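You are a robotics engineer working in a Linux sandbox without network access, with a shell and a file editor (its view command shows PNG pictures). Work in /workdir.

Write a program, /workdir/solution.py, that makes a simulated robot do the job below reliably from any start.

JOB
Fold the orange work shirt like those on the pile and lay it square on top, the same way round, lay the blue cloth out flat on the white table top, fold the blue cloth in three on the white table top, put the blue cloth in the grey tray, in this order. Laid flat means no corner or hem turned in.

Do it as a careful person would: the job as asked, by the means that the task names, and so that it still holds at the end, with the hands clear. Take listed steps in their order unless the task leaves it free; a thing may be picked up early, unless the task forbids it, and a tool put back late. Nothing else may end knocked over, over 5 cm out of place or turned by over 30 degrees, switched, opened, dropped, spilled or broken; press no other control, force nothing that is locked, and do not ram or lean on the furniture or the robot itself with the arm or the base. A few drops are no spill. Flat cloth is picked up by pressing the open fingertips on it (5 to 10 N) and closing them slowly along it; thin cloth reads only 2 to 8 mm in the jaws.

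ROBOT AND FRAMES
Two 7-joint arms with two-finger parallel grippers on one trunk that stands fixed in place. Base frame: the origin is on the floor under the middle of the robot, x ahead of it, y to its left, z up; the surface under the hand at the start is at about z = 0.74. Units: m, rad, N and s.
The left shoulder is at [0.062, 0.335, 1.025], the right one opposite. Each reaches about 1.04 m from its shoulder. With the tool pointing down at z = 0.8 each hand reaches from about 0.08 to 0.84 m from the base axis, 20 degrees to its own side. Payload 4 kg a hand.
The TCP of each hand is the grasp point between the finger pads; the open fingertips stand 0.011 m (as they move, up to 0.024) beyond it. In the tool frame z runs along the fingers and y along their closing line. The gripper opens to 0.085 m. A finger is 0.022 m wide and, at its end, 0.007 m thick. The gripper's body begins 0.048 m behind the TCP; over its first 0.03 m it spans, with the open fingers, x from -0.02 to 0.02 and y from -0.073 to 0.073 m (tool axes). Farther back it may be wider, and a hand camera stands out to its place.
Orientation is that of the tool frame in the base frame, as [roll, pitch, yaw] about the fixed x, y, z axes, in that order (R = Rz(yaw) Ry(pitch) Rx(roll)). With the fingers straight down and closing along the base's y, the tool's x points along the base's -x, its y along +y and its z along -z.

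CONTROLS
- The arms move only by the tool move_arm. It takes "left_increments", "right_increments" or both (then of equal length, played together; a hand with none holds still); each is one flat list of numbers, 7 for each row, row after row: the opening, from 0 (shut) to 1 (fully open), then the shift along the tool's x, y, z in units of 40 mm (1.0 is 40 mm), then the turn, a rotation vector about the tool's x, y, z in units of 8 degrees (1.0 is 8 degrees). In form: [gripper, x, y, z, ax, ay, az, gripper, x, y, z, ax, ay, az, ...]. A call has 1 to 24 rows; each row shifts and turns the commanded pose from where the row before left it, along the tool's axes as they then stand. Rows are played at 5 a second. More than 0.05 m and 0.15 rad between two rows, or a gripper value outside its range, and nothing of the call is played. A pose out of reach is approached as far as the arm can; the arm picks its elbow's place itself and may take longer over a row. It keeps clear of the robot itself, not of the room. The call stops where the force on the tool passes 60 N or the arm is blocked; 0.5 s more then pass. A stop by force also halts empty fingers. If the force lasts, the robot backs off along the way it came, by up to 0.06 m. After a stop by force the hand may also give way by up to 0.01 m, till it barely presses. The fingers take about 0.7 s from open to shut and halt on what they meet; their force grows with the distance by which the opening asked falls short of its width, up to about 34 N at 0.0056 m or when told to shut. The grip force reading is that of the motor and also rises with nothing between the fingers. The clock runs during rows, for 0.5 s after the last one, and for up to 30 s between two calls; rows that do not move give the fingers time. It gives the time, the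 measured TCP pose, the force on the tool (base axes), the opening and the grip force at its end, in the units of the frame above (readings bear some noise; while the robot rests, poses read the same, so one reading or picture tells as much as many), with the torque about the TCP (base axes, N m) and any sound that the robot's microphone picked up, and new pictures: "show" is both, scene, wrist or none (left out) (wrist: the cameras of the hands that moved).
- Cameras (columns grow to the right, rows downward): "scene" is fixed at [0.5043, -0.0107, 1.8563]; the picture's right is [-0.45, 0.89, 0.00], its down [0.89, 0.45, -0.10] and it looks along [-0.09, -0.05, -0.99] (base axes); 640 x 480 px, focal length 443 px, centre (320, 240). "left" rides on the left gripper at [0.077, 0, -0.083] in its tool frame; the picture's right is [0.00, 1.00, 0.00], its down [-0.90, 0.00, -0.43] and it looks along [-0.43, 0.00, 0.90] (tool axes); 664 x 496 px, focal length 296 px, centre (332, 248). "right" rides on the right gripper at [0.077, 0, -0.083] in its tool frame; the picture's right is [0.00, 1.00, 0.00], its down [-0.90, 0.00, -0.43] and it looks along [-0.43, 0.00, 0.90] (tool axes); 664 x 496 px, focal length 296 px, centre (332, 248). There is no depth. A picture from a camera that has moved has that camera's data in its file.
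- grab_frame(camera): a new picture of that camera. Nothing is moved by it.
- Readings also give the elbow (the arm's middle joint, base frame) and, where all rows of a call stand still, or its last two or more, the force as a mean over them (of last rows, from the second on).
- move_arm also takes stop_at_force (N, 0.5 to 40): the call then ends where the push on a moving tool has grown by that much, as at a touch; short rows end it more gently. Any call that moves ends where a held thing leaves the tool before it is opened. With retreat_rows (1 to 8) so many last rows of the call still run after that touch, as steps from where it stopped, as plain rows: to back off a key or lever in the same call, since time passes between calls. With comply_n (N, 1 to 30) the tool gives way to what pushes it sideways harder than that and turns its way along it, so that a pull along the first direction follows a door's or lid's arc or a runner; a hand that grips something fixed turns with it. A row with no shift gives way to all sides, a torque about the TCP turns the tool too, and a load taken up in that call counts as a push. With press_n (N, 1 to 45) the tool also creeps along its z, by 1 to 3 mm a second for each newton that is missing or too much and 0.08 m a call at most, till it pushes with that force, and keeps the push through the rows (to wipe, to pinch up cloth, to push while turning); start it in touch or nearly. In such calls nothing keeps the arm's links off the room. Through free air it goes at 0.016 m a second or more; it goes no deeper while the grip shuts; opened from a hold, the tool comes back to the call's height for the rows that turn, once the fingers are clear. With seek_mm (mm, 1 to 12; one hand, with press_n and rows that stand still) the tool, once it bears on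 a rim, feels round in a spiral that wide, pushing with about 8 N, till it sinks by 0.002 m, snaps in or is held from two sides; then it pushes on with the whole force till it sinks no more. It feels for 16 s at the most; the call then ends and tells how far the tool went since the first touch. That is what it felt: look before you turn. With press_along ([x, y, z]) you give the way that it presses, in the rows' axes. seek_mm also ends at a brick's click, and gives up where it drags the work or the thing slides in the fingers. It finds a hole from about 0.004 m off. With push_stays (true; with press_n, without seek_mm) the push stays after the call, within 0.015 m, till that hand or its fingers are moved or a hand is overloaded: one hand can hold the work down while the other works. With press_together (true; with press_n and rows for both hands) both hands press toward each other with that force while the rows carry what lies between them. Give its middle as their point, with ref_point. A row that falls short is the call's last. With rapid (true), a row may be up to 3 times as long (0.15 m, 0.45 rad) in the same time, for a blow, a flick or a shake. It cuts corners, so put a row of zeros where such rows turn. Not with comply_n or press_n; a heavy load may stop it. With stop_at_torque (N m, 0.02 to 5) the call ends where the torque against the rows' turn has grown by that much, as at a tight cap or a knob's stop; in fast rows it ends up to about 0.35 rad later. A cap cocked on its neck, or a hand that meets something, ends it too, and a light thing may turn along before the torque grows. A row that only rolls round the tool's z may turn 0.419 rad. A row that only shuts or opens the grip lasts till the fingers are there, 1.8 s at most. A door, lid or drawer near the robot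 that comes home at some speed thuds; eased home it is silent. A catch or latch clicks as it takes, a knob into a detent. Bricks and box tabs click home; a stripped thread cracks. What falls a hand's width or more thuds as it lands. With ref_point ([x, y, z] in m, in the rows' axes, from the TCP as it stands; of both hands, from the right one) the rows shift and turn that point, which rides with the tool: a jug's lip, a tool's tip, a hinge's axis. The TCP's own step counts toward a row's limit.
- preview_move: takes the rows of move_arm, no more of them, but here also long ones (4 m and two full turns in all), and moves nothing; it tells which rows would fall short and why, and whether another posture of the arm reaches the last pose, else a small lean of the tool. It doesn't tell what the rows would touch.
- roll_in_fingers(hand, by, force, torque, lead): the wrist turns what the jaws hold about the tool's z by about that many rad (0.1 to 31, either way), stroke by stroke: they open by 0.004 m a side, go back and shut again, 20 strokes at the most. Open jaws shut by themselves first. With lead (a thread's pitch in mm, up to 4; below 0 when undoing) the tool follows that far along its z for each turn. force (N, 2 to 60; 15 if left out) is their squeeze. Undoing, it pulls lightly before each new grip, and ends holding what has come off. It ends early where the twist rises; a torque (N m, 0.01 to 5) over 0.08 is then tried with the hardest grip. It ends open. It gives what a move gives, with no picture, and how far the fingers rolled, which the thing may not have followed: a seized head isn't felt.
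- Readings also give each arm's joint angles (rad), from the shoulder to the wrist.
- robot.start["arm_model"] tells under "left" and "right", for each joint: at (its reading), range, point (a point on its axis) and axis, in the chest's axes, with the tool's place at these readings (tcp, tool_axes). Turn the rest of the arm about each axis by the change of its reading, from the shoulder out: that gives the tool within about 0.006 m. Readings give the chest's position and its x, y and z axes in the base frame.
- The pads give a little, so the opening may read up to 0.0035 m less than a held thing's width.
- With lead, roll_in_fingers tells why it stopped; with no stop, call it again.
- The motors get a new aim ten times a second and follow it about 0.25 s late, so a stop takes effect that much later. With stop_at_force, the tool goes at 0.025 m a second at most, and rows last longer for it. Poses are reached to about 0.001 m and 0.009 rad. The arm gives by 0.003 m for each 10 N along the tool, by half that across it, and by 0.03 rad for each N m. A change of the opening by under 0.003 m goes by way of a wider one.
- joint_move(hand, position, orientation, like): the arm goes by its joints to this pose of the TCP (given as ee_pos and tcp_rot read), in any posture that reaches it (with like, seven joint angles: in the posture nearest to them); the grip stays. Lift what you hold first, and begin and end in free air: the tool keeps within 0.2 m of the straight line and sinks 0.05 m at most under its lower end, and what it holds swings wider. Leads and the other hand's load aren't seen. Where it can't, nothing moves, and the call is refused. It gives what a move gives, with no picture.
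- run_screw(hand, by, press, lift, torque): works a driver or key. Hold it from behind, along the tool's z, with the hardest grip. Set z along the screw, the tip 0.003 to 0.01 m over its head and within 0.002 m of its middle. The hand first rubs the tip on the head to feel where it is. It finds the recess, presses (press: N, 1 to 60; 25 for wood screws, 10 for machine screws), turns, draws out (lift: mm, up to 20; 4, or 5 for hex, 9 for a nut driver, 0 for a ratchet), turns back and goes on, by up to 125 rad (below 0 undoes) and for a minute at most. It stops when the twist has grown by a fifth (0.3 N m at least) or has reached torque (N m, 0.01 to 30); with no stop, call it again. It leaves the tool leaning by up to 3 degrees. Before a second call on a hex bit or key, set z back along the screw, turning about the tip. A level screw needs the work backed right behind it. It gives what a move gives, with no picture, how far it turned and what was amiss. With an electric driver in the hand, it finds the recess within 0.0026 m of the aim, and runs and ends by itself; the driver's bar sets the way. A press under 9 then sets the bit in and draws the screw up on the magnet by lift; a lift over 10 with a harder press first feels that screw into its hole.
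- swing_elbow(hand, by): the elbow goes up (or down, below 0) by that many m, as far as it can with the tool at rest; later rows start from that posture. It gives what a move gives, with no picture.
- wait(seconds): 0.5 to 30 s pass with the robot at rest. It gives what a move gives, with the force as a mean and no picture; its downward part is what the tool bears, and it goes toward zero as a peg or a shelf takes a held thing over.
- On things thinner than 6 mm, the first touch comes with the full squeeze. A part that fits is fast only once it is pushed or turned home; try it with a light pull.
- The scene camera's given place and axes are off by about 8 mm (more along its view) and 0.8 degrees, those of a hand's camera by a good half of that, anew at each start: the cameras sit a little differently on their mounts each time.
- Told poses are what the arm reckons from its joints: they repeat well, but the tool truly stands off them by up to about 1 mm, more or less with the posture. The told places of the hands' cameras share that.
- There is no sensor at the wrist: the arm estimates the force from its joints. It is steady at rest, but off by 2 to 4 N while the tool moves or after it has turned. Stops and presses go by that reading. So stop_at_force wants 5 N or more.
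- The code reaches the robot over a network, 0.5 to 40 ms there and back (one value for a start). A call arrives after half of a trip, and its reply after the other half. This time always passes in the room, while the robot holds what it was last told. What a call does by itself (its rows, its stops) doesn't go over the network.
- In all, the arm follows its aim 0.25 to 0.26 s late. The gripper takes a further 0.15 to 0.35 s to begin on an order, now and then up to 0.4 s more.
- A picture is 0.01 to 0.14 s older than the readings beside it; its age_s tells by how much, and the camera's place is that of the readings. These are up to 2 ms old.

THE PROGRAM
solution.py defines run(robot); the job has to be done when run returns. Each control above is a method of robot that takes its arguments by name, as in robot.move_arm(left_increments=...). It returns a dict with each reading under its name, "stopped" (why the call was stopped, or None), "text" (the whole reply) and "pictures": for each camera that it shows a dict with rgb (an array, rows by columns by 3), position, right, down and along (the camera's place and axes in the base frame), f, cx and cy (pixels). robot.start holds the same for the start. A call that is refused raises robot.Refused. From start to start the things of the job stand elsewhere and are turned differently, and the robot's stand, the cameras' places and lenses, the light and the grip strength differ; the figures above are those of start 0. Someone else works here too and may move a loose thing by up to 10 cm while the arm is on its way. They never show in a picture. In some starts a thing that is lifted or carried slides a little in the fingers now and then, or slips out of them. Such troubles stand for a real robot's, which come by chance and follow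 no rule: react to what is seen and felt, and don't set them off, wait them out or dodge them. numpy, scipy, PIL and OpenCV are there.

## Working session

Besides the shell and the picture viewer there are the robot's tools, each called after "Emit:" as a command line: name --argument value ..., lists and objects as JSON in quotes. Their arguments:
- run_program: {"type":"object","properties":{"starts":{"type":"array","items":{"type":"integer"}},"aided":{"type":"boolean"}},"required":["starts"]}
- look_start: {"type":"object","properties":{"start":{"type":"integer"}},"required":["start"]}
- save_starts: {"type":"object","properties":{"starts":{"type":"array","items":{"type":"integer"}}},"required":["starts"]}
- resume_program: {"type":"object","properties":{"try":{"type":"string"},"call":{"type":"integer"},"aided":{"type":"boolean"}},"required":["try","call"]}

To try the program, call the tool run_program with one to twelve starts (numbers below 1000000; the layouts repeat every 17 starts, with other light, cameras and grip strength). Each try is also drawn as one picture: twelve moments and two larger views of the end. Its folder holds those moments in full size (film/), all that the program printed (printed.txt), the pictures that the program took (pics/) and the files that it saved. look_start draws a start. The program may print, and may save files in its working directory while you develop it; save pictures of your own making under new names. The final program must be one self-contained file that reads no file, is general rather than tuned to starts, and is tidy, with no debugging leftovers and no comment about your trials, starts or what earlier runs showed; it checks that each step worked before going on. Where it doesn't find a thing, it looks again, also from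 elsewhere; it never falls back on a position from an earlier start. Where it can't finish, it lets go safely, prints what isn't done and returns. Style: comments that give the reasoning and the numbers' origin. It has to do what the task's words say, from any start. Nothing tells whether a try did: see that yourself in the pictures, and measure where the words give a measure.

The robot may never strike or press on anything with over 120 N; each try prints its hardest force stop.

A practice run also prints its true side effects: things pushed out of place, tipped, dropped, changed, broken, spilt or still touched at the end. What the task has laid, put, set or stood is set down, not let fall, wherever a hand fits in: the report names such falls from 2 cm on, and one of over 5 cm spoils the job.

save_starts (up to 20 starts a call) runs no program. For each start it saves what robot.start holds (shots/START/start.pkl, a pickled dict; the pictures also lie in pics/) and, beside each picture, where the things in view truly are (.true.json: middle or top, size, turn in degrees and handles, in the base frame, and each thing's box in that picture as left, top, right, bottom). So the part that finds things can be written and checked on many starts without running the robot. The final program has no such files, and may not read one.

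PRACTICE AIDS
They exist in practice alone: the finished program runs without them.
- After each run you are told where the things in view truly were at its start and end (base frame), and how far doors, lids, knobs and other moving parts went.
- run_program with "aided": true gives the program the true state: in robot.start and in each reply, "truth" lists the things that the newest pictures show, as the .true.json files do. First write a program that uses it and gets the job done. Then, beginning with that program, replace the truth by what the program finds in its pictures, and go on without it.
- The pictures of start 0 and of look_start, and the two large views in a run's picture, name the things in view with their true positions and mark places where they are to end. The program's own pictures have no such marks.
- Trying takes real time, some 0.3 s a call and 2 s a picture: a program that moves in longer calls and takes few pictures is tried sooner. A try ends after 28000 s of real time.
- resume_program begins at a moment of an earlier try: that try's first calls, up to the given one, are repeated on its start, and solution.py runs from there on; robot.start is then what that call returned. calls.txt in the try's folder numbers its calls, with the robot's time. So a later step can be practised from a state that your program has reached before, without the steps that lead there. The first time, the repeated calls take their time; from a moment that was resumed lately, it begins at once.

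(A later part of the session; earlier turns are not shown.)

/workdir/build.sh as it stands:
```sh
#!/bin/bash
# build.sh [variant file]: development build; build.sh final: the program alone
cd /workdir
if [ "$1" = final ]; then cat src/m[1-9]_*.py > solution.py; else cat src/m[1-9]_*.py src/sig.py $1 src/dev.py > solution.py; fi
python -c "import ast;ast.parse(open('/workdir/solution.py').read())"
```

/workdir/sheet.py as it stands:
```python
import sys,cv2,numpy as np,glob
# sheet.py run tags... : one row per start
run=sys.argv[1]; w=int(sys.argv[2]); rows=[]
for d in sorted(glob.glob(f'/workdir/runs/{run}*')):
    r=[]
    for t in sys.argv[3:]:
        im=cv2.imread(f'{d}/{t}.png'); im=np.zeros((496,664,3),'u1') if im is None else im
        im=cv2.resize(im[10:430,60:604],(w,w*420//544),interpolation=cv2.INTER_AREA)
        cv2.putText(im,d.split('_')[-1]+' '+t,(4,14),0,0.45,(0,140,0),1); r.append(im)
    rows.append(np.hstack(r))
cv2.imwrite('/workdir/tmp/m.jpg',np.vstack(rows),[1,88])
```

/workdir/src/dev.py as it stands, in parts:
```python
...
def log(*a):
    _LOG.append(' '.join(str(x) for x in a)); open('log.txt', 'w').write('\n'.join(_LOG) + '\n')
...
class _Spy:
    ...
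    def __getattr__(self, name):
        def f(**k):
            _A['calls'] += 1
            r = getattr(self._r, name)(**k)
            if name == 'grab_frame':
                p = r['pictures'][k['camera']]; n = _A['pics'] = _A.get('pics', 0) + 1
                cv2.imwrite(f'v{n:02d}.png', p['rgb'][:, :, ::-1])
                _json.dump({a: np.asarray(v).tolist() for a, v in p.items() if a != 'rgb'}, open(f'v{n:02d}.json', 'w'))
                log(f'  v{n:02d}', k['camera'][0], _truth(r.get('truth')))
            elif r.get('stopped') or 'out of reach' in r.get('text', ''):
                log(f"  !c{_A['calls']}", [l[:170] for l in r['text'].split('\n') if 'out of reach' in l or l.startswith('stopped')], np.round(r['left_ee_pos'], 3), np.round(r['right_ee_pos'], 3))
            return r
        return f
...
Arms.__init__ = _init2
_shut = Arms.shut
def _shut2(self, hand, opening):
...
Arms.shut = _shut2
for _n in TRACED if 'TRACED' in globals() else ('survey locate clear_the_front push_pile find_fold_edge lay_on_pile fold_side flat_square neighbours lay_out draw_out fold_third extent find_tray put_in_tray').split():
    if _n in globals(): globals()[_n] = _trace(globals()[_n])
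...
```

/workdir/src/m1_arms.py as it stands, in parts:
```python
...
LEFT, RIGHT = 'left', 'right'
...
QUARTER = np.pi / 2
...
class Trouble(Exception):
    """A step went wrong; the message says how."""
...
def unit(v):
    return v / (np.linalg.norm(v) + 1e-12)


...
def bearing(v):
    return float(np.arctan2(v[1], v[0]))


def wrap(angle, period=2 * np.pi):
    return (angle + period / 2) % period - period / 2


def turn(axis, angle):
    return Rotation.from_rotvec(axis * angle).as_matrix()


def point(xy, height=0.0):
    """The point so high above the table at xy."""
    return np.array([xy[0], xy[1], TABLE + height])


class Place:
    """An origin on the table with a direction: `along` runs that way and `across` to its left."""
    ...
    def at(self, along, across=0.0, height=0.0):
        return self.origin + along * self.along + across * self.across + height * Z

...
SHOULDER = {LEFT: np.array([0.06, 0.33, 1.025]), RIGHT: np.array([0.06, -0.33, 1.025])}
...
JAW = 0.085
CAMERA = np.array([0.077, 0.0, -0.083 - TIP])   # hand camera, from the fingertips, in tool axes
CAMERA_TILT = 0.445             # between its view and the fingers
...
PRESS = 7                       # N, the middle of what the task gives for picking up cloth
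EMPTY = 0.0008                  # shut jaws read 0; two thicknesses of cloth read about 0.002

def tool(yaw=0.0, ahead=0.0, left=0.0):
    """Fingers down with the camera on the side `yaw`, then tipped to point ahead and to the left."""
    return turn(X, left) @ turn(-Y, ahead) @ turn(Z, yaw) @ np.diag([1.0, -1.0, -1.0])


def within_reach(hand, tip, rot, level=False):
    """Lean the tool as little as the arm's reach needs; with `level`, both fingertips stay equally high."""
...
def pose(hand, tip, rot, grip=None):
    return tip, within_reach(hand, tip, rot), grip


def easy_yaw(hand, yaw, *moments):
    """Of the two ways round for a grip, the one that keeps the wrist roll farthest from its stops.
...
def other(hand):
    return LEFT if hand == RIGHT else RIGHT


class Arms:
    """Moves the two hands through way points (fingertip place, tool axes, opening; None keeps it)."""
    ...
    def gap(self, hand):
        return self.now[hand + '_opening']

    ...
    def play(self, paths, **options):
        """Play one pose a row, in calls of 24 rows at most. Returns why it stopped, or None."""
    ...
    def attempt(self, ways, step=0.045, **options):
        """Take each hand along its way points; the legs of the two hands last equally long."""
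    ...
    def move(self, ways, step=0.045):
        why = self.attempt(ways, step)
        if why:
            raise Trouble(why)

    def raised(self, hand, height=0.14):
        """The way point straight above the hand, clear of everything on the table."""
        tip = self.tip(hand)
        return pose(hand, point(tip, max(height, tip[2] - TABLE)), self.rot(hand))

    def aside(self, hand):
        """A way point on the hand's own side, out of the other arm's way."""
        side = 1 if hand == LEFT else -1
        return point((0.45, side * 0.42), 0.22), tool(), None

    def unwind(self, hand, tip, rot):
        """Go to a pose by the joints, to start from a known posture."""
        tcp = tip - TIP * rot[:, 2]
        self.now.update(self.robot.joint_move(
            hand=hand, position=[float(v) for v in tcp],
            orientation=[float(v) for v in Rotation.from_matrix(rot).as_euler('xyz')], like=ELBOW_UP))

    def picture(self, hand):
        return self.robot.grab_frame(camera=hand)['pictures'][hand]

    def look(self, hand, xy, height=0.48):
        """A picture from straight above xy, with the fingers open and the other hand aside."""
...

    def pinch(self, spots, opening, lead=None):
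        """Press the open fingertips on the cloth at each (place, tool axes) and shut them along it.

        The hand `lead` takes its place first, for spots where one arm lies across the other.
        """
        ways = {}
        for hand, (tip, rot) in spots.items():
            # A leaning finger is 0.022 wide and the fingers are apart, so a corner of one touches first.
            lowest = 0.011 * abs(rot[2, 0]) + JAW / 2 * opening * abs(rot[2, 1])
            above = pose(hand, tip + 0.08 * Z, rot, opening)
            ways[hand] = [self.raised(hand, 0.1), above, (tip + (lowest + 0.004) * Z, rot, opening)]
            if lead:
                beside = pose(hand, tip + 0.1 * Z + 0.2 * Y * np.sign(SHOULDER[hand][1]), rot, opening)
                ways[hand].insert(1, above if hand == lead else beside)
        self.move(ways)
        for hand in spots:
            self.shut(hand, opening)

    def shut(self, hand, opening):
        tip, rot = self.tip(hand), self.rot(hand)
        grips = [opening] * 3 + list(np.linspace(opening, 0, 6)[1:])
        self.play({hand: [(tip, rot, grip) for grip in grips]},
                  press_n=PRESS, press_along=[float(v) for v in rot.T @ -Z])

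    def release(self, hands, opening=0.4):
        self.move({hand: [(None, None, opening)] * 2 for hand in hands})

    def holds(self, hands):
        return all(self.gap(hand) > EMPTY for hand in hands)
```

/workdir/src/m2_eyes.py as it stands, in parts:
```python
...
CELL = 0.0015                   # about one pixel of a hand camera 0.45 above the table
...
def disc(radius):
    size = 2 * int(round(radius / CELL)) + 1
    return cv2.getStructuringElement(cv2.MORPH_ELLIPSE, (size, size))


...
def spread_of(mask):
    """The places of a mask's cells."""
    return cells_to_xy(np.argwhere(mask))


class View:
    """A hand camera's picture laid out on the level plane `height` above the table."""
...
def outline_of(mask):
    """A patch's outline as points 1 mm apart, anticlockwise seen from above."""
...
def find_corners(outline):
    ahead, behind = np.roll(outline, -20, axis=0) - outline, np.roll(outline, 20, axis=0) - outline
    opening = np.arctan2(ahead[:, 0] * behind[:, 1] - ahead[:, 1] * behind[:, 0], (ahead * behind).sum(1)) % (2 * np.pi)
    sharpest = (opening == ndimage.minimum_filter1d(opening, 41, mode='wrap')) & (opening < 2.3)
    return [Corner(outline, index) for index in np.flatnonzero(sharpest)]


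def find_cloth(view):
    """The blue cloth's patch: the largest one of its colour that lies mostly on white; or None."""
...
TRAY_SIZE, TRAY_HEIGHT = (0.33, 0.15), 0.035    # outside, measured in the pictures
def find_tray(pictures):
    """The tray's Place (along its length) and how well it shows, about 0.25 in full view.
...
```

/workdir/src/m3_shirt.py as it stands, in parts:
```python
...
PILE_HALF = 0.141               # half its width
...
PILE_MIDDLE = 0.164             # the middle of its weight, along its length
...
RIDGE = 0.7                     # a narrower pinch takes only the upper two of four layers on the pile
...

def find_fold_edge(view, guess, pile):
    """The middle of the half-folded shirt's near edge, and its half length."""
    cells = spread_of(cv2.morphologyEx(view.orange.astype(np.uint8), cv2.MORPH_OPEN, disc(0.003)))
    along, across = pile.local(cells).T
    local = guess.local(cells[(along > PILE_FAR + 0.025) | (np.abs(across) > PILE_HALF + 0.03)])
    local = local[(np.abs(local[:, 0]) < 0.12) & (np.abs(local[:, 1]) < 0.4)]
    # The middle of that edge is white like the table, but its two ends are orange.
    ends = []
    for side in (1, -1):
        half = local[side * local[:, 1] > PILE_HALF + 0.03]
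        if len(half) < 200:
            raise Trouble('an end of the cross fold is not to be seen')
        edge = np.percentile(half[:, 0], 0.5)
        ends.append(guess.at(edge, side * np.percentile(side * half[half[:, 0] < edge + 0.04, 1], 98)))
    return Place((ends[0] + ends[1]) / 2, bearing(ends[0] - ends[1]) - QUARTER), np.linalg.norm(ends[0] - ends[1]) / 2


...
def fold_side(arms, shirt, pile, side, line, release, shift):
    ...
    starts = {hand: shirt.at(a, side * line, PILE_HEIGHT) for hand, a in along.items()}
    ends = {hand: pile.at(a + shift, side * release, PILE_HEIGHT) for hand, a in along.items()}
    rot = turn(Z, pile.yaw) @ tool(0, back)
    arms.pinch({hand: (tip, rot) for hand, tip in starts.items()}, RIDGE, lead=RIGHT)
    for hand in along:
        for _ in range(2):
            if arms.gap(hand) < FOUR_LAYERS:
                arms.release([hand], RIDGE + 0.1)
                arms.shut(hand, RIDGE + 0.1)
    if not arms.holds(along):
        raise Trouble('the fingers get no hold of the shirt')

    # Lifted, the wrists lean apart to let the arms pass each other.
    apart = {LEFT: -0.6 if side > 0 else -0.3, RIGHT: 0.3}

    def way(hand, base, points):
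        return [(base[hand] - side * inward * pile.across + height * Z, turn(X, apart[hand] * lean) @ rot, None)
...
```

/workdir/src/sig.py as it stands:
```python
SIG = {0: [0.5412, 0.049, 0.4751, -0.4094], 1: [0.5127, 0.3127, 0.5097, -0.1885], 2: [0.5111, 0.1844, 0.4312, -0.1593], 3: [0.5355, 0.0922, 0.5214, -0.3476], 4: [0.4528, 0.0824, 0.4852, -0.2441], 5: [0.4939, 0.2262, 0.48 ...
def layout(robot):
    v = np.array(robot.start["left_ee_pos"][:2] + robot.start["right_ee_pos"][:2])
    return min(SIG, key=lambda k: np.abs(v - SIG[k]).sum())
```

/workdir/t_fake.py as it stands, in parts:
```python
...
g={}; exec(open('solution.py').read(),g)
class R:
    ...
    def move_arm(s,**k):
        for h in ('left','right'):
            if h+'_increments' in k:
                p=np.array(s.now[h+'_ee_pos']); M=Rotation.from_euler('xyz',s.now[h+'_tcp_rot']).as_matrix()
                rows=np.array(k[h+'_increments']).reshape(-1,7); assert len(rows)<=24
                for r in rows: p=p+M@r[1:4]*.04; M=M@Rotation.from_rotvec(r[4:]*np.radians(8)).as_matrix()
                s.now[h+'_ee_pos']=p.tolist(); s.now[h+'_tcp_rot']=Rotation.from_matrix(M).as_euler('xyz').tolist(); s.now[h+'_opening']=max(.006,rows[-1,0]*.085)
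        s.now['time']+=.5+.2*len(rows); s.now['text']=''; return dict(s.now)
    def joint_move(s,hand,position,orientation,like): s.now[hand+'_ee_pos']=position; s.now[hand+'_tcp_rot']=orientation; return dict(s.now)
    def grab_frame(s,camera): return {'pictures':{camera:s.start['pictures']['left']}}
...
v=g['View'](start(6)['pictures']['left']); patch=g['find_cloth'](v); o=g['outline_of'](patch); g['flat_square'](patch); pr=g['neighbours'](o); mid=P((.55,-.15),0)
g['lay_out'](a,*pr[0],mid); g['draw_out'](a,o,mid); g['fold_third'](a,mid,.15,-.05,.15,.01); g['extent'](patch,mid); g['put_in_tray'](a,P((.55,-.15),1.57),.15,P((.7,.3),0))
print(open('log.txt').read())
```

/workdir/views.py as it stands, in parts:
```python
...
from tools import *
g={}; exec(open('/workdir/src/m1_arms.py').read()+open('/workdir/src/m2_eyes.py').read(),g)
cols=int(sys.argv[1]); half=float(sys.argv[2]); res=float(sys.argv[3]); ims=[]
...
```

View /workdir/tmp/m.jpg

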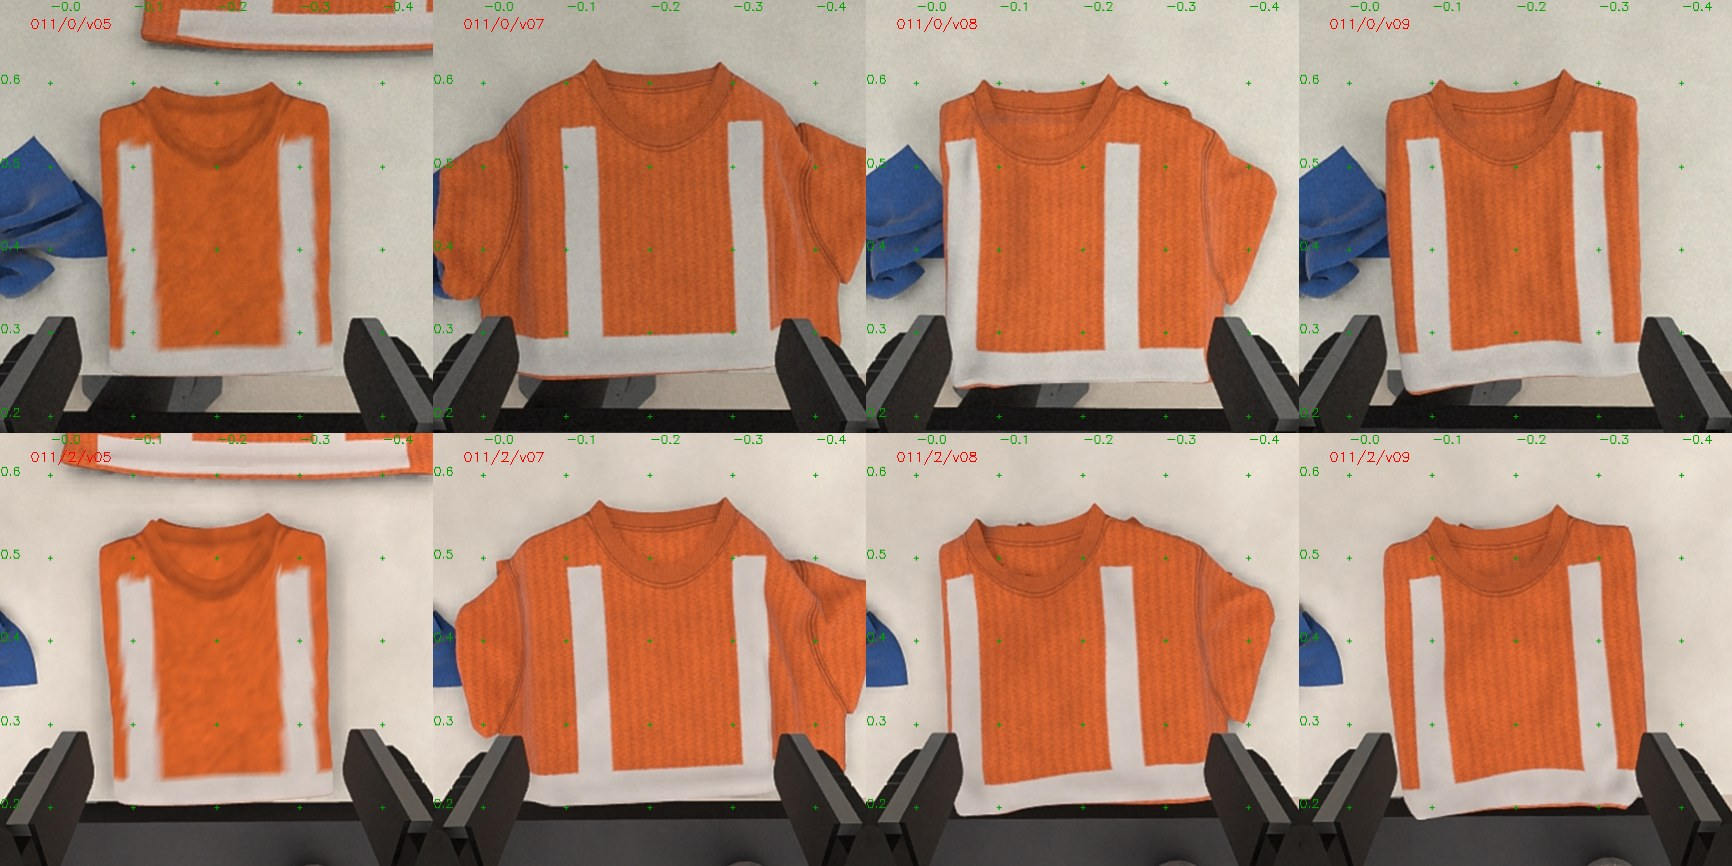

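```bash
cd /workdir; cat > src/x1.py <<'E'
def slabs(r):
    return [(x['centre'], x['yaw'], {k: v for k, v in x.items() if k not in ('name','centre','yaw','box','size')}) for x in r.get('truth', []) if x['name'].startswith('folded')]
def experiment(robot):
    arms = Arms(robot)
    def snap(tag):
        arms.picture(RIGHT)
        n = arms.now
        log(tag, np.round(n['right_ee_pos'], 4), np.round(n['right_tcp_rot'], 3), 'F', n['right_wrist_force'], 'T', n['right_torque'], 'o', n['right_opening'], n['right_joint angles'])
    def finger(tip, height, yaw):
        tip = point(tip, height - 0.012)
        return tip, within_reach(RIGHT, tip, tool(yaw - QUARTER), level=True), 1.0
    pile, goal = Place((0.292, -0.588), np.radians(2.2)), Place((0.292, -0.2), 0)
    start, end = (place.at(PILE_MIDDLE, -(PILE_HALF + 0.011)) for place in (pile, goal))
    on = start + 0.06 * unit(end - start)
    snap('begin')
    why = arms.attempt({RIGHT: [finger(on + 0.03 * unit(end - start), 0.007, pile.yaw), finger(end, 0.007, 0)]}, step=0.03)
    log(arms.now['text'][:900]); snap('after')
    r = robot.grab_frame(camera='scene'); log(slabs(r))
    # go back 4 cm and push on in short calls
    t = arms.tip(RIGHT)
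    arms.attempt({RIGHT: [finger(t - 0.04 * Y, 0.007, 0)]}); snap('back')
    t = arms.tip(RIGHT)
    for k in range(1, 6):
        why = arms.attempt({RIGHT: [finger(t + 0.045 * k * Y, 0.007, 0)]}, step=0.023); snap(f'k{k} {why}')
E
./build.sh src/x1.py
```

```text
(no output)
```

Emit:
resume_program --try "011_start1" --call 16 --aided true

```text
start 1: the program ran to its end; ended at 69 s after 16 calls; force stops 3, the hardest at 60 N; side effects: wash pile was pushed out of place; wash pile was pushed out of place; wash pile is still touched; wash shirt is still touched; picture: runs/012_start1/film.png
truly, at the start (base frame, m): orange work shirt middle [0.645, -0.15, 0.742], its own corners (two of the hem, then the upper outer ends) [[0.278, 0.099, 0.742], [0.278, -0.399, 0.742], [0.827, -0.512, 0.741], [0.827, 0.212, 0.741]], the middle of its top edge [0.959, -0.15, 0.742], 100% lying open; blue cloth middle [0.418, 0.257, 0.754], its own corners [[0.337, 0.332, 0.742], [0.384, 0.255, 0.741], [0.396, 0.134, 0.741], [0.492, 0.234, 0.787]], 39% lying open; white table top top [0.63, -0.15, 0.74], turned -90.0 degrees; wash tray top [0.58, 0.33, 0.744], turned -90.0 degrees; grey tray middle [0.58, 0.33, 0.757], turned -90.0 degrees
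truly, at the end (base frame, m): orange work shirt middle [0.791, -0.235, 0.758], its own corners (two of the hem, then the upper outer ends) [[0.793, -0.013, 0.742], [0.801, -0.464, 0.742], [0.827, -0.492, 0.741], [0.836, 0.018, 0.741]], the middle of its top edge [0.878, -0.227, 0.742], 32% lying open; blue cloth middle [0.418, 0.257, 0.754], its own corners [[0.337, 0.332, 0.742], [0.384, 0.255, 0.741], [0.396, 0.134, 0.741], [0.492, 0.234, 0.787]], 39% lying open; white table top top [0.63, -0.15, 0.74], turned -90.0 degrees; wash tray top [0.58, 0.33, 0.744], turned -90.0 degrees; folded orange work shirt middle [0.47, -0.189, 0.749], turned -88.0 degrees; folded orange work shirt middle [0.453, -0.107, 0.769], turned -90.0 degrees; grey tray middle [0.58, 0.33, 0.757], turned -90.0 degrees
```

```bash
cd /workdir; sed 's/SHIRT.*top0.[0-9]*//' runs/012_start1/log.txt | cut -c1-420; python sheet.py 012 400 v01 v02 v04 v06 v09
```

```text
  v01 r  slab[0.446,-0.525]-88.0 slab[0.429,-0.524]-85.0
begin [ 0.4606 -0.6767  0.7667] [-3.135 -0.009 -1.533] F [-2.0, -8.2, 10.5] T [0.41, -0.4, -0.01] o 0.0857 [-0.791, 0.845, -0.126, 1.552, 0.141, 0.744, -0.93]
  !c2 ['stopped in row 11 (right hand): the force on the tool passed its limit at 60 N (the readings are from after the stop); the commanded pose is now the measured one'] [ 0.686 -0.018  0.776] [ 0.46  -0.445  0.768]
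time: 61.8
left_ee_pos: [0.6859, -0.0176, 0.7755]
left_tcp_rot: [3.14, -0.6, -1.571]
left_wrist_force: [-2.5, 0.5, -1.8]
left_torque: [-0.16, -0.32, 0.24]
left_opening: 0.034
left_grasp_force: 0.0
left_joint angles: [0.422, 1.162, 0.384, 0.995, -1.086, 1.121, 1.848]
left_elbow: [0.4161, 0.177, 1.1888]
right_ee_pos: [0.4599, -0.4449, 0.7684]
right_tcp_rot: [3.14, -0.005, -1.56]
right_wrist_force: [-1.0, -1.7, 6.2]
right_torque: [0.3, -0.22, 0.04]
right_opening: 0.0871
right_grasp_force: 0.8
right_joint angles: [-0.325, 0.681, -0.065, 1.957, 0.093, 0.51, -1.368]
right_elbow: [0.3091, -0.419, 1.3521]
right joints allow a turn about the tool's z of: [2.793, -5.411]
chest position: [-0.0002, 0.0002, 1.0247]
chest axes: [[1.0, 0.0001, 0.0001], [-0.0001, 1.0, -0.0001], [-0.0001, 0.0001, 1.0]]
stops so far: 1, the hardest at 60 N
stopped in row 11 (right hand): the force on the tool passed its l
  v02 r  slab[0.459,-0.32]-90.0 slab[0.442,-0.289]-89.0
after [ 0.4599 -0.4449  0.7684] [ 3.14  -0.005 -1.56 ] F [-1.0, -1.7, 6.2] T [0.3, -0.22, 0.04] o 0.0871 [-0.325, 0.681, -0.065, 1.957, 0.093, 0.51, -1.368]
  v03 s  slab[0.459,-0.32]-90.0 slab[0.442,-0.289]-89.0
[([0.459, -0.32, 0.749], -90.0, {'tilt': 0, 'foot_top_z': [0.736, 0.762]}), ([0.442, -0.289, 0.769], -89.0, {'tilt': 0, 'foot_top_z': [0.76, 0.779]})]
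  v04 r  slab[0.461,-0.338]-90.0 slab[0.444,-0.306]-89.0
back [ 0.4622 -0.4777  0.7673] [-3.14   0.011 -1.561] F [-2.6, 9.2, 25.8] T [0.47, -0.21, -0.02] o 0.088 [-0.422, 0.702, -0.086, 1.909, 0.087, 0.536, -1.278]
  !c7 ['stopped in row 2 (right hand): the force on the tool passed its limit at 60 N (the readings are from after the stop); the commanded pose is now the measured one'] [ 0.686 -0.018  0.776] [ 0.463 -0.47   0.768]
  v05 r  slab[0.463,-0.331]-90.0 slab[0.446,-0.299]-89.0
k1 stopped in row 2 (right hand): the force on the tool passed its limit at 60 N (the readings are from after the stop); the commanded pose is now the measured one [ 0.4629 -0.4697  0.7682] [ 3.141 -0.011 -1.572] F [-1.5, -0.9, 8.4] T [0.3, -0.28, -0.02] o 0.0877 [-0.365, 0.691, -0.051, 1.925, 0.086, 0.524, -1.321]
  v06 r  slab[0.466,-0.294]-90.0 slab[0.451,-0.243]-90.0
k2 None [ 0.4653 -0.3959  0.7674] [-3.137 -0.019 -1.581] F [-1.5, -14.1, 24.9] T [0.38, -0.06, 0.17] o 0.088 [-0.155, 0.67, -0.005, 1.984, 0.049, 0.48, -1.475]
  v07 r  slab[0.467,-0.255]-90.0 slab[0.451,-0.193]-90.0
k3 None [ 0.4643 -0.346   0.7646] [-3.130e+00  3.000e-03 -1.576e+00] F [-1.4, -19.9, 34.4] T [0.13, -0.08, 0.23] o 0.088 [-0.056, 0.668, -0.012, 2.009, 0.007, 0.45, -1.538]
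  !c13 ['stopped in row 3 (right hand): the force on the tool passed its limit at 60 N (the readings are from after the stop); the commanded pose is now the measured one'] [ 0.686 -0.018  0.776] [ 0.464 -0.339  0.766]
  v08 r  slab[0.467,-0.247]-89.0 slab[0.451,-0.183]-90.0
k4 stopped in row 3 (right hand): the force on the tool passed its limit at 60 N (the readings are from after the stop); the commanded pose is now the measured one [ 0.4644 -0.3388  0.7657] [-3.14   0.007 -1.574] F [-2.6, 0.2, 9.2] T [0.04, -0.41, 0.01] o 0.088 [-0.038, 0.668, -0.01, 2.0, -0.002, 0.471, -1.543]
  v09 r  slab[0.47,-0.189]-88.0 slab[0.453,-0.107]-90.0
k5 None [ 0.4657 -0.2594  0.7654] [-3.136 -0.007 -1.579] F [-0.5, -14.1, 23.5] T [0.27, -0.03, 0.03] o 0.088 [0.206, 0.677, 0.044, 1.979, -0.042, 0.483, -1.714]
real 65
```

View /workdir/tmp/m.jpg

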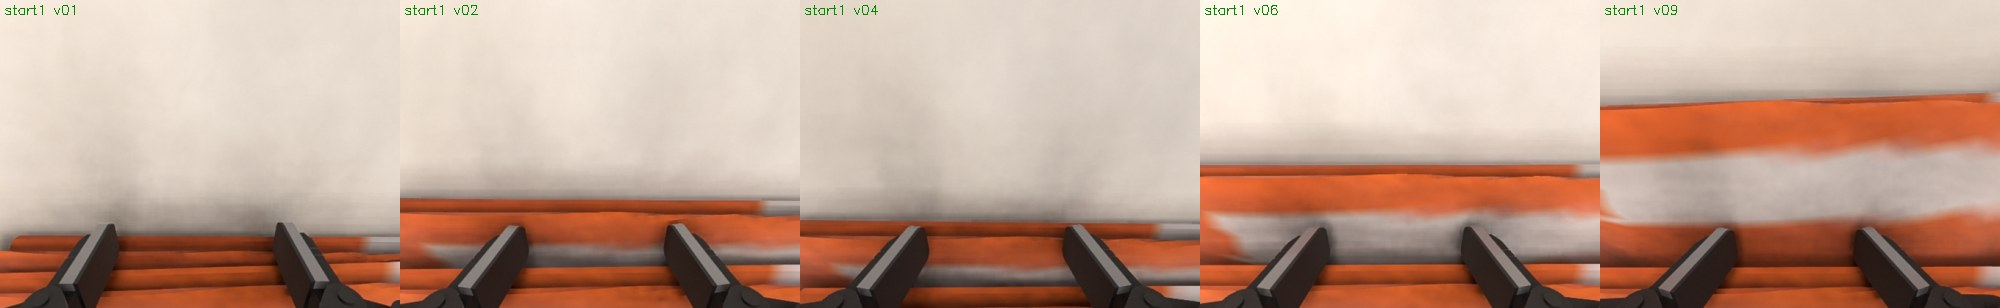

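```bash
cd /workdir; python - <<'E'
import json,glob,numpy as np
for s in range(17):
    t=None
    for f in glob.glob(f'shots/{s}/pics/*.true.json'):
        d=json.load(open(f)); d=d if isinstance(d,list) else d.get('things',d)
        for x in d:
            if x['name']=='grey tray': t=x
            if x['name']=='orange work shirt': sh=x
    c=np.array(t['centre'][:2]); a=np.radians(t['yaw']); u=np.array([np.cos(a),np.sin(a)])
    e=sorted([c+0.09*u,c-0.09*u],key=lambda p:np.linalg.norm(p-[.06,-.33]))
    print(s,sh['own_corners'][0][0],round(sh['centre'][1],2),c,t['yaw'],'R',np.round(e[0],2),round(np.linalg.norm(e[0]-[.06,-.33]),2),'L',np.round(e[1],2),round(np.linalg.norm(e[1]-[.06,.33]),2))
E
```

```text
0 0.278 -0.35 [0.561 0.265] 2.0 R [0.47 0.26] 0.72 L [0.65 0.27] 0.59
1 0.278 -0.15 [0.58 0.33] -90.0 R [0.58 0.24] 0.77 L [0.58 0.42] 0.53
2 0.228 -0.25 [0.591 0.444] -172.0 R [0.5  0.43] 0.88 L [0.68 0.46] 0.63
3 0.278 -0.3 [0.714 0.315] 138.0 R [0.65 0.38] 0.92 L [0.78 0.25] 0.72
4 0.278 -0.3 [0.692 0.263] 170.0 R [0.6  0.28] 0.82 L [0.78 0.25] 0.73
5 0.228 -0.2 [0.64  0.294] -1.0 R [0.55 0.3 ] 0.79 L [0.73 0.29] 0.67
6 0.278 -0.35 [0.715 0.128] -5.0 R [0.63 0.14] 0.73 L [0.8  0.12] 0.77
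7 0.278 -0.35 [0.695 0.262] 43.0 R [0.63 0.2 ] 0.78 L [0.76 0.32] 0.7
8 0.228 -0.3 [0.532 0.318] -173.0 R [0.44 0.31] 0.74 L [0.62 0.33] 0.56
9 0.278 -0.3 [0.661 0.291] -87.0 R [0.67 0.2 ] 0.81 L [0.66 0.38] 0.6
10 0.228 -0.25 [0.53 0.23] -90.0 R [0.53 0.14] 0.66 L [0.53 0.32] 0.47
11 0.228 -0.25 [0.754 0.329] 61.0 R [0.71 0.25] 0.87 L [0.8  0.41] 0.74
12 0.228 -0.3 [0.685 0.262] -178.0 R [0.6  0.26] 0.8 L [0.77 0.27] 0.72Traceback (most recent call last):
  File "<stdin>", line 9, in <module>
TypeError: 'NoneType' object is not subscriptable
```

```bash
cd /workdir; python - <<'E'
s=open('src/m1_arms.py').read()
i=s.index('    def pinch(self'); j=s.index('    def release(self')
s=s[:i]+'''    def pinch(self, spots, opening, toward=None, lead=None):
        """Press the open fingertips on the cloth at each (place, tool axes) and shut them along it.

        The finger on the side `toward` stays put, so the cloth on that side is not dragged. The hand
        `lead` takes its place first, for spots where one arm lies across the other.
        """
        ways = {}
        for hand, (tip, rot) in spots.items():
            # A leaning finger is 0.022 wide and the fingers are apart, so a corner of one touches first.
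            lowest = 0.011 * abs(rot[2, 0]) + JAW / 2 * opening * abs(rot[2, 1])
            above = pose(hand, tip + 0.08 * Z, rot, opening)
            ways[hand] = [self.raised(hand, 0.1), above, (tip + (lowest + 0.004) * Z, rot, opening)]
            if lead:
                beside = pose(hand, tip + 0.1 * Z + 0.2 * Y * np.sign(SHOULDER[hand][1]), rot, opening)
                ways[hand].insert(1, above if hand == lead else beside)
        self.move(ways)
        self.stroke(toward or dict.fromkeys(spots, 0 * Z), opening, 0.0, PRESS)

    def stroke(self, toward, first, last, force):
        """Press down and slowly change the opening, while the finger on the side `toward` stays put."""
        downs = [self.rot(hand).T @ -Z for hand in toward]
        if downs[0] @ downs[-1] < 0.97:
            # One call presses only one way in the tools' axes, so hands that lean differently take turns.
            for hand in toward:
                self.stroke({hand: toward[hand]}, first, last, force)
            return
        steps = int(abs(last - first) * JAW / 0.005)
        grips = [first] * 3 + list(np.linspace(first, last, steps + 1)[1:]) + [last]
        why = self.play({hand: [(self.tip(hand) + (first - grip) * JAW / 2 * way, self.rot(hand), grip) for grip in grips]
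                         for hand, way in toward.items()},
                        press_n=force, press_along=[float(v) for v in unit(sum(downs))])
        if why:
            raise Trouble(why)

    def smooth(self, toward, opening):
        """Let go by undoing the pinch: opened along the cloth, the fingers draw its ridge flat again."""
        self.stroke(toward, 0.0, opening, SMOOTH)

'''+s[j:]
s=s.replace("EMPTY = 0.0008 ","SMOOTH = 5                      # N, enough to take the cloth along when it is smoothed\nEMPTY = 0.0008 ")
open('src/m1_arms.py','w').write(s)

s=open('src/dev.py').read()
i=s.index('_shut = Arms.shut'); j=s.index('for _n in TRACED')
s=s[:i]+'''_stroke = Arms.stroke
def _stroke2(self, toward, first, last, force):
    t = self.now['time']; n = _A['calls']; _stroke(self, toward, first, last, force)
    if _A['calls'] == n + 1:
        log(f"  stroke {first:.2f}>{last:.2f}", ' '.join(f"{h[0]}{np.round(self.tip(h), 3).tolist()} gap {self.gap(h) * 1000:.1f}" for h in toward), f"{self.now['time'] - t:.1f}s")
Arms.stroke = _stroke2
_holds = Arms.holds
def _holds2(self, hands):
    if min(self.tip(h)[2] for h in hands) > 0.8: log('  holds', [round(self.gap(h) * 1000, 1) for h in hands])
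    return _holds(self, hands)
Arms.holds = _holds2
'''+s[j:]
s=s.replace("fold_third extent","fold_third fold_over extent")
s=s.replace("""[l[:170] for l in r['text'].split('\\n') if 'out of reach' in l or l.startswith('stopped')]""","""[l[:110] for l in r['text'].split('\\n') if 'out of reach' in l or l.startswith('stopped in')]""")
open('src/dev.py','w').write(s)

s=open('src/m3_shirt.py').read()
s=s.replace("arms.shut(hand, RIDGE + 0.1)","arms.stroke({hand: 0 * Z}, RIDGE + 0.1, 0.0, PRESS)")
i=s.index('    def finger(tip'); j=s.index('def find_fold_edge')
s=s[:i]+'''    def finger(tip, height, yaw):
        # Fully open, the fingers are 0.012 shorter. The lean keeps the knuckles off a shirt on the pile.
        tip = point(tip, height - 0.012)
        return tip, within_reach(RIGHT, tip, tool(yaw - QUARTER, left=-PUSH_LEAN * (side > 0)), level=True), 1.0

    beside = start + side * 0.022 * pile.across
    arms.move({RIGHT: [arms.raised(RIGHT), finger(beside, 0.14, pile.yaw), finger(beside, 0.03, pile.yaw)]})
    # The lowest shirt is 0.02 thick, and fingers that meet it above its middle ride up on it. They
    # stay just high enough to pass over flat cloth, and meet it slowly.
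    arms.move({RIGHT: [finger(beside, PUSH_AT, pile.yaw), finger(start - side * 0.02 * pile.across, PUSH_AT, pile.yaw)]}, step=0.01)
    arms.move({RIGHT: [finger(end, PUSH_AT, goal.yaw), finger(end + side * 0.02 * goal.across, PUSH_AT, goal.yaw)]}, step=0.025)


PUSH_AT, PUSH_LEAN = 0.0045, 0.1


'''+s[j:]
open('src/m3_shirt.py','w').write(s)
E
cat > src/m4_cloth.py <<'E'
# ---------------------------------------------------------------- the blue cloth

SIDE = 0.26                     # of the square cloth, measured in the pictures
NIP = 0.42                      # opening for a pinch of one layer
NIP_HALF = NIP * JAW / 2
NIP_IN, NIP_ALONG = 0.014, 0.032  # so far inside a hem and along it, both fingers surely stand on the cloth
LET_GO = 0.006                  # fingertips above the table when the cloth is let go
MIN_PAIR = 0.2
DRAG = 0.12


def look_at_cloth(arms, xy):
    """The cloth's patch, seen whole from above; if it is not at xy, look along the table."""
    for spot in (xy, (0.45, 0.25), (0.5, -0.15), (0.7, 0.2), (0.7, -0.2)):
        for _ in range(3):
            view = View(arms.look(LEFT if spot[1] > 0 else RIGHT, (spot[0] - 0.04, spot[1]), 0.42))
            patch = find_cloth(view)
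            if patch is None:
                break
            cells = spread_of(patch)
            middle = (cells.min(0) + cells.max(0)) / 2
            whole = view.seen[cv2.dilate(patch.astype(np.uint8), disc(0.004)) > 0].all()
            if whole and np.linalg.norm(middle - spot[:2]) < 0.15:
                return patch, view
            spot = middle - (0.03, 0)
    raise Trouble('the blue cloth is not to be seen')


def flat_square(patch):
    """The cloth's middle and direction if it lies flat with all its corners and hems out; else None."""
    outline = outline_of(patch)
    middle, size, angle = cv2.minAreaRect(outline.astype(np.float32))
    corners = [corner for corner in find_corners(outline) if corner.doubt < 3]
    if len(corners) == 4 and patch.sum() * CELL ** 2 > 0.94 * SIDE ** 2 and max(size) < 1.08 * SIDE:
        return Place(middle, wrap(np.radians(angle), QUARTER))
    return None


def neighbours(outline):
    """Pairs of sure corners with no more than one hem's length of outline between them, best first."""
    corners = [corner for corner in find_corners(outline) if corner.doubt < 2.2]
    pairs = [(a, b) for a, b in zip(corners, corners[1:] + corners[:1])
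             if a is not b and (b.index - a.index) % len(outline) * 0.001 < 1.15 * SIDE
             and np.linalg.norm(a.tip - b.tip) > MIN_PAIR]
    return sorted(pairs, key=lambda pair: pair[0].doubt + pair[1].doubt)


def take(arms, spots, opening, toward):
    arms.pinch(spots, opening, toward)
    if not arms.holds(spots):
        arms.smooth(toward, opening)
        raise Trouble('the fingers get no hold of the cloth')


def lay_out(arms, a, b, middle):
    """Hold two neighbouring corners, let the cloth hang taut between them and draw it out on the table."""
    # The outline runs from a to b with the cloth on its left. If that is the near side, the cloth
    # is laid away from the robot, so that it leaves the fingers the way it came into them.
    away = 1 if (b.tip - a.tip) @ (Y + 0.3 * X) > 0 else -1
    corners = dict(zip((RIGHT, LEFT), [(a.tip, a.after, a.before), (b.tip, b.before, b.after)][::away]))
    inward = {RIGHT: middle.across, LEFT: -middle.across}
    span = SIDE / 2 - NIP_ALONG - NIP_HALF
    spots, rots = {}, {}
    for hand, (corner, hem, beside) in corners.items():
        tip = corner + NIP_ALONG * hem + NIP_IN * unit(beside - (beside @ hem) * hem)
        by = wrap(bearing(inward[hand]) - bearing(hem))
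        yaw = easy_yaw(hand, bearing(hem) + QUARTER, (tip, 0), (middle.origin - span * inward[hand], by))
        spots[hand] = tip, within_reach(hand, tip, tool(yaw), level=True)
        rots[hand] = tool(yaw + by)
    take(arms, spots, NIP, {hand: corners[hand][1] for hand in spots})

    def line(hand, along, half, height):
        tip = middle.at(away * along, 0, height) - half * inward[hand]
        return tip, within_reach(hand, tip, rots[hand], level=True), None

    hang = SIDE - NIP_IN
    first, last = -SIDE / 2 - DRAG, SIDE / 2 - NIP_IN
    arms.move({hand: [pose(hand, arms.tip(hand) + 0.2 * Z, rot), line(hand, first, span - 0.008, hang + 0.04)]
               for hand, (_, rot) in spots.items()})
    arms.attempt({hand: [line(hand, first, span + 0.004, hang + 0.04)] for hand in spots}, step=0.004, stop_at_force=6)
    span = np.linalg.norm(arms.tip(LEFT) - arms.tip(RIGHT)) / 2 - 0.001
    if not arms.holds(spots):
        raise Trouble('the cloth slipped from the fingers')
    arms.move({hand: [line(hand, first, span, hang + 0.01), line(hand, first + 0.08, span, hang - 0.03),
                      line(hand, last - 0.09, span, 0.025), line(hand, last, span, LET_GO)]
               for hand in spots}, step=0.035)
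    arms.smooth(inward, NIP)


def draw_out(arms, outline, middle):
    """With no two neighbouring corners in sight, drag the cloth by its best corner: that opens it."""
    end = middle.at(0, -0.17)
    corners = find_corners(outline)
    if corners:
        corner = min(corners, key=lambda c: c.doubt + 5 * np.linalg.norm(c.tip - end))
        inward = unit(corner.after + corner.before)
        tip = corner.tip + 0.04 * inward
    else:
        edge = point(outline[np.argmax(np.linalg.norm(outline - outline.mean(0), axis=1))])
        inward = unit(point(outline.mean(0)) - edge)
        tip = edge + 0.035 * inward
    hand = RIGHT if tip[1] < 0.25 else LEFT
    if hand == LEFT:
        end = middle.origin
    by = wrap(QUARTER - bearing(inward))
    yaw = easy_yaw(hand, bearing(inward) + QUARTER, (tip, 0), (end, by))
    arms.move({other(hand): [arms.raised(other(hand)), arms.aside(other(hand))]})
    take(arms, {hand: (tip, within_reach(hand, tip, tool(yaw), level=True))}, NIP, {hand: inward})
    arms.move({hand: [pose(hand, tip + DRAW_HEIGHT * Z, tool(yaw)), pose(hand, end + 0.2 * Y + DRAW_HEIGHT * Z, tool(yaw + by)),
                      pose(hand, end + 0.08 * Y + 0.02 * Z, tool(yaw + by)), pose(hand, end + LET_GO * Z, tool(yaw + by))]},
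              step=0.035)
    arms.smooth({hand: Y}, NIP)


DRAW_HEIGHT = 0.06


def let_go(arms):
    """Open both hands where they are and lift them clear."""
    arms.attempt({hand: [(None, None, max(0.5, arms.grip[hand]))] * 2 for hand in SHOULDER})
    arms.attempt({hand: [arms.raised(hand)] for hand in SHOULDER})


def spread_cloth(arms, xy, middle):
    for _ in range(5):
        patch, view = look_at_cloth(arms, xy)
        flat = flat_square(patch)
        if flat is not None:
            return flat, patch
        outline = outline_of(patch)
        pairs = neighbours(outline)
        try:
            if pairs:
                lay_out(arms, *pairs[0], middle)
            else:
                draw_out(arms, outline, middle)
            xy = middle.origin
        except Trouble as trouble:
            print(trouble)
            let_go(arms)
            xy = outline.mean(0)
    raise Trouble('the cloth would not lie flat')


def fold_third(arms, place, edge, goal, half_span, height):
    """Pinch the hem that lies at `edge` along the place at both its ends and turn it over to `goal`."""
    way = np.sign(goal - edge)
    sides = {LEFT: 1, RIGHT: -1}

    def grip(hand, along, half, height, lean):
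        tip = place.at(along, sides[hand] * half, height)
        return tip, turn(Z, place.yaw) @ tool(0, way * lean)

    inset = NIP_IN + 0.011 * LEAN_IN
    take(arms, {hand: grip(hand, edge + way * inset, half_span - NIP_ALONG, 0, LEAN_IN) for hand in sides}, NIP,
         {hand: -side * place.across for hand, side in sides.items()})
    reach = abs(goal - edge) - 2 * inset
    arc = [(0.1, 0.2, 0.1), (0.3, 0.38, 0.3), (0.55, 0.44, 0.6), (0.8, 0.3, 0.9), (1, height / reach, 1)]
    arms.move({hand: [(*grip(hand, edge + way * (inset + s * reach), half_span - NIP_ALONG - NIP_HALF, h * reach,
                             LEAN_IN + t * (LEAN_OUT - LEAN_IN)), None) for s, h, t in arc] for hand in sides}, step=0.025)
    arms.move({hand: [(*grip(hand, goal - way * inset, half_span - NIP_ALONG, height, LEAN_OUT), NIP)] * 2
               + [(*grip(hand, goal + way * 0.03, half_span - NIP_ALONG, height + 0.015, LEAN_OUT), NIP)] for hand in sides}, step=0.01)


LEAN_IN, LEAN_OUT = 0.5, -0.9


def fold_over(arms, place, low, high):
    """Pinch up the line a third in from the far hem and carry it to the near hem: the middle third turns
    over on the near one, and the far third comes to lie on top of both."""
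    third = (high[0] - low[0]) / 3
    across = {LEFT: high[1] - 0.03, RIGHT: low[1] + 0.03}

    def grip(hand, along, height, lean=0.0):
        return place.at(along, across[hand], height), turn(Z, place.yaw) @ tool(0, lean) @ turn(Z, QUARTER * (1 if hand == RIGHT else -1))

    take(arms, {hand: grip(hand, high[0] - third, 0) for hand in across}, NIP, dict.fromkeys(across, -place.along))
    crease, radius = low[0] + third, third - NIP_HALF
    arc = [(0.8, 0.5, 0), (0.4, 0.88, 0), (-0.1, 0.98, 0.1), (-0.6, 0.7, 0.35), (-0.97, 0.2, 0.6)]
    arms.move({hand: [(*grip(hand, crease + s * radius, h * radius, lean), None) for s, h, lean in arc] for hand in across}, step=0.02)
    arms.release(across, 0.25)


def extent(patch, place):
    local = place.local(spread_of(patch))
    return np.percentile(local, 0.5, axis=0), np.percentile(local, 99.5, axis=0)


ZIGZAG = True


def fold_in_three(arms, place, patch):
    low, high = extent(patch, place)
    third = (high[0] - low[0]) / 3
    if ZIGZAG:
        fold_over(arms, place, low, high)
    else:
        fold_third(arms, place, high[0], low[0] + third + 0.005, (high[1] - low[1]) / 2, 0.016)
        patch, view = look_at_cloth(arms, place.origin)
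        low, high = extent(patch, place)
        place = Place(place.at(0, (low[1] + high[1]) / 2), place.yaw)
        fold_third(arms, place, low[0], high[0] - 0.003, (high[1] - low[1]) / 2, 0.02)
    patch, view = look_at_cloth(arms, place.origin)
    low, high = extent(patch, place)
    return Place(place.at(*(low + high) / 2), place.yaw + QUARTER), (high[1] - low[1]) / 2


def look_at_tray(arms, guess):
    for shift in ((0, 0), (-0.1, -0.1), (0.1, -0.1), (0, 0.12)):
        xy = guess.origin[:2] + shift
        tray, score = find_tray([arms.look(LEFT, xy - (0.05, 0), 0.45)])
        if score > 0.1 and np.linalg.norm(tray.origin[:2] - xy) > 0.08:
            tray, score = find_tray([arms.look(LEFT, tray.origin[:2] - (0.05, 0), 0.45)])
        if score > 0.1:
            return tray
    raise Trouble('the tray is not to be seen')


WAD = 0.55                      # opening for a pinch of three layers


def put_in_tray(arms, strip, half_length, tray):
    """Carry the folded cloth level between both hands and set it down along the tray."""
    # The right hand takes the tray's end that it reaches more easily.
    tray = Place(tray.origin, wrap(tray.yaw - 1.05, np.pi) + 1.05)
    by = wrap(tray.yaw - strip.yaw)
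    sides = {LEFT: 1, RIGHT: -1}
    wide = half_length - 0.014 - WAD * JAW / 2
    span = wide - WAD * JAW / 2
    # Each hand leans from the start as it will have to at the tray, so that the cloth is not twisted.
    rots = {}
    for hand, side in sides.items():
        yaw = easy_yaw(hand, tray.yaw + QUARTER, (strip.at(side * span), -by), (tray.at(side * span), 0))
        rots[hand] = turn(Z, -tray.yaw) @ within_reach(hand, tray.at(side * span), tool(yaw), level=True)
    take(arms, {hand: (strip.at(side * wide), turn(Z, strip.yaw) @ rots[hand]) for hand, side in sides.items()}, WAD,
         {hand: -side * strip.along for hand, side in sides.items()})

    def both(way, step):
        arms.move({hand: [pose(hand, place.at(side * span, 0, height), turn(Z, place.yaw) @ rots[hand])
                          for place, height in way] for hand, side in sides.items()}, step)

    between = [Place(strip.origin + s * (tray.origin - strip.origin), strip.yaw + s * by) for s in (0.25, 0.5, 0.75, 1)]
    both([(strip, 0.09)] + [(place, 0.1) for place in between], 0.035)
    if not arms.holds(sides):
        raise Trouble('the cloth slipped from the fingers')
    arms.picture(LEFT)
    both([(between[-1], 0.015)], 0.02)
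    arms.smooth({hand: -side * tray.along for hand, side in sides.items()}, WAD)


def do_cloth(arms, first_picture):
    patch = find_cloth(View(first_picture))
    xy = spread_of(patch).mean(0) if patch is not None else (0.45, 0.1)
    tray, _ = find_tray([first_picture])
    corners = [tray.at(a * TRAY_SIZE[0] / 2, b * TRAY_SIZE[1] / 2) for a in (1, -1) for b in (1, -1)]
    middle = Place((0.56, np.clip(min(corner[1] for corner in corners) - SIDE / 2 - 0.07, -0.2, -0.05)), 0.0)
    flat, patch = spread_cloth(arms, xy, middle)
    strip, half_length = fold_in_three(arms, flat, patch)
    tray = look_at_tray(arms, tray)
    put_in_tray(arms, strip, half_length, tray)
    look_at_cloth(arms, tray.origin)


def run(robot):
    arms = Arms(robot)
    rot = tool(0, CAMERA_TILT + 0.2)
    for hand, y in ((LEFT, 0.27), (RIGHT, -0.47)):
        arms.unwind(hand, point((0.42, y), 0.55) - rot @ CAMERA, rot)
    first_picture = arms.picture(LEFT)
    for step in (do_shirt, lambda arms: do_cloth(arms, first_picture)):
        try:
            step(arms)
        except Trouble as trouble:
            print('Not done:', trouble)
            let_go(arms)
E
cat > src/noshirt.py <<'E'
CY = {**dict.fromkeys((0,6,7,13,16), -.35), **dict.fromkeys((3,4,8,9,12), -.3), **dict.fromkeys((2,10,11), -.25), **dict.fromkeys((5,15), -.2), **dict.fromkeys((1,14), -.15)}
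def do_shirt(arms):
    # development only: heap the shirt out of the way
    cy = CY[layout(arms.robot)]
    arms.pinch({RIGHT: (point((0.62, cy + 0.03)), tool())}, 0.6)
    arms.move({RIGHT: [pose(RIGHT, point((0.65, cy - 0.1), 0.42), tool()), pose(RIGHT, point((0.78, cy - 0.55), 0.3), tool()), pose(RIGHT, point((0.78, cy - 0.55), 0.12), tool())]}, step=0.049)
    arms.release([RIGHT], 0.6)
    arms.move({RIGHT: [arms.raised(RIGHT, 0.25), arms.aside(RIGHT)]})
E
cat src/noshirt.py - > src/v2.py <<'E'
def variant(robot):
    k = layout(robot)
    v = {0: dict(), 1: dict(ZIGZAG=False), 3: dict(MIN_PAIR=0.15, ZIGZAG=False, LEAN_IN=0.6, LEAN_OUT=-1.0), 2: dict(DRAW_HEIGHT=0.12, WAD=0.65)}.get(k, {})
    globals().update(v); log(k, v)
E
./build.sh src/v2.py
python - <<'E'
s=open('/workdir/t_fake.py').read()
s=s.replace("g['lay_out'](a,*pr[0],mid);","g['MIN_PAIR']=.15; pr=g['neighbours'](o); g['lay_out'](a,*pr[0],mid); g['fold_over'](a,mid,np.array([-.13,-.13]),np.array([.13,.13]));").replace("s.now['time']+=","s.now['stopped']=None; s.now['time']+=")
open('/workdir/t_fake.py','w').write(s)
E
python t_fake.py | tail -22 | cut -c1-200
```

```text
[84s c31] neighbours (.) -> ()
[84s c31] neighbours (.) -> ((C(0.398,-0.066,1.4),C(0.550,0.036,1.0)))
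  stroke 0.42>0.00 r[0.446, -0.045, 0.744] gap 6.0 l[0.505, 0.01, 0.744] gap 6.0 2.7s
  holds [6.0, 6.0]
  stroke 0.00>0.42 r[0.666, -0.251, 0.746] gap 35.7 l[0.666, -0.049, 0.746] gap 35.7 2.7s
[101s c37] lay_out (C(0.398,-0.066,1.4),C(0.550,0.036,1.0),P(0.550,-0.150,0.0)) -> None
  stroke 0.42>0.00 l[0.575, -0.05, 0.744] gap 6.0 r[0.575, -0.25, 0.744] gap 6.0 2.7s
[111s c41] fold_over (P(0.550,-0.150,0.0),[-0.13, -0.13],[0.13, 0.13]) -> None
  stroke 0.42>0.00 r[0.492, 0.039, 0.744] gap 6.0 2.7s
  stroke 0.00>0.42 r[0.55, -0.338, 0.746] gap 35.7 2.7s
[131s c47] draw_out (.,P(0.550,-0.150,0.0)) -> None
  stroke 0.42>0.00 l[0.681, -0.05, 0.749] gap 6.0 r[0.681, -0.25, 0.749] gap 6.0 2.7s
[143s c51] fold_third (P(0.550,-0.150,0.0),0.150,-0.050,0.150,0.010) -> None
[143s c51] extent (.,P(0.550,-0.150,0.0)) -> ([-0.202, 0.09],[-0.011, 0.303])
  stroke 0.55>0.00 l[0.55, -0.061, 0.745] gap 6.0 3.1s
  stroke 0.55>0.00 r[0.55, -0.239, 0.75] gap 6.0 3.1s
  holds [6.0, 6.0]
  v03 l 
  stroke 0.00>0.55 l[0.813, 0.3, 0.755] gap 46.8 3.1s
  stroke 0.00>0.55 r[0.587, 0.3, 0.755] gap 46.8 3.1s
[164s c59] put_in_tray (P(0.550,-0.150,90.0),0.150,P(0.700,0.300,0.0)) -> None
```

```bash
cd /workdir; sed -i 's/^MIN_PAIR = 0.2$/MIN_PAIR = 0.225/' src/m4_cloth.py; sed -i 's/MIN_PAIR=0.15, /DRAG=0.06, /' src/v2.py; ./build.sh src/v2.py
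```

```text
(no output)
```

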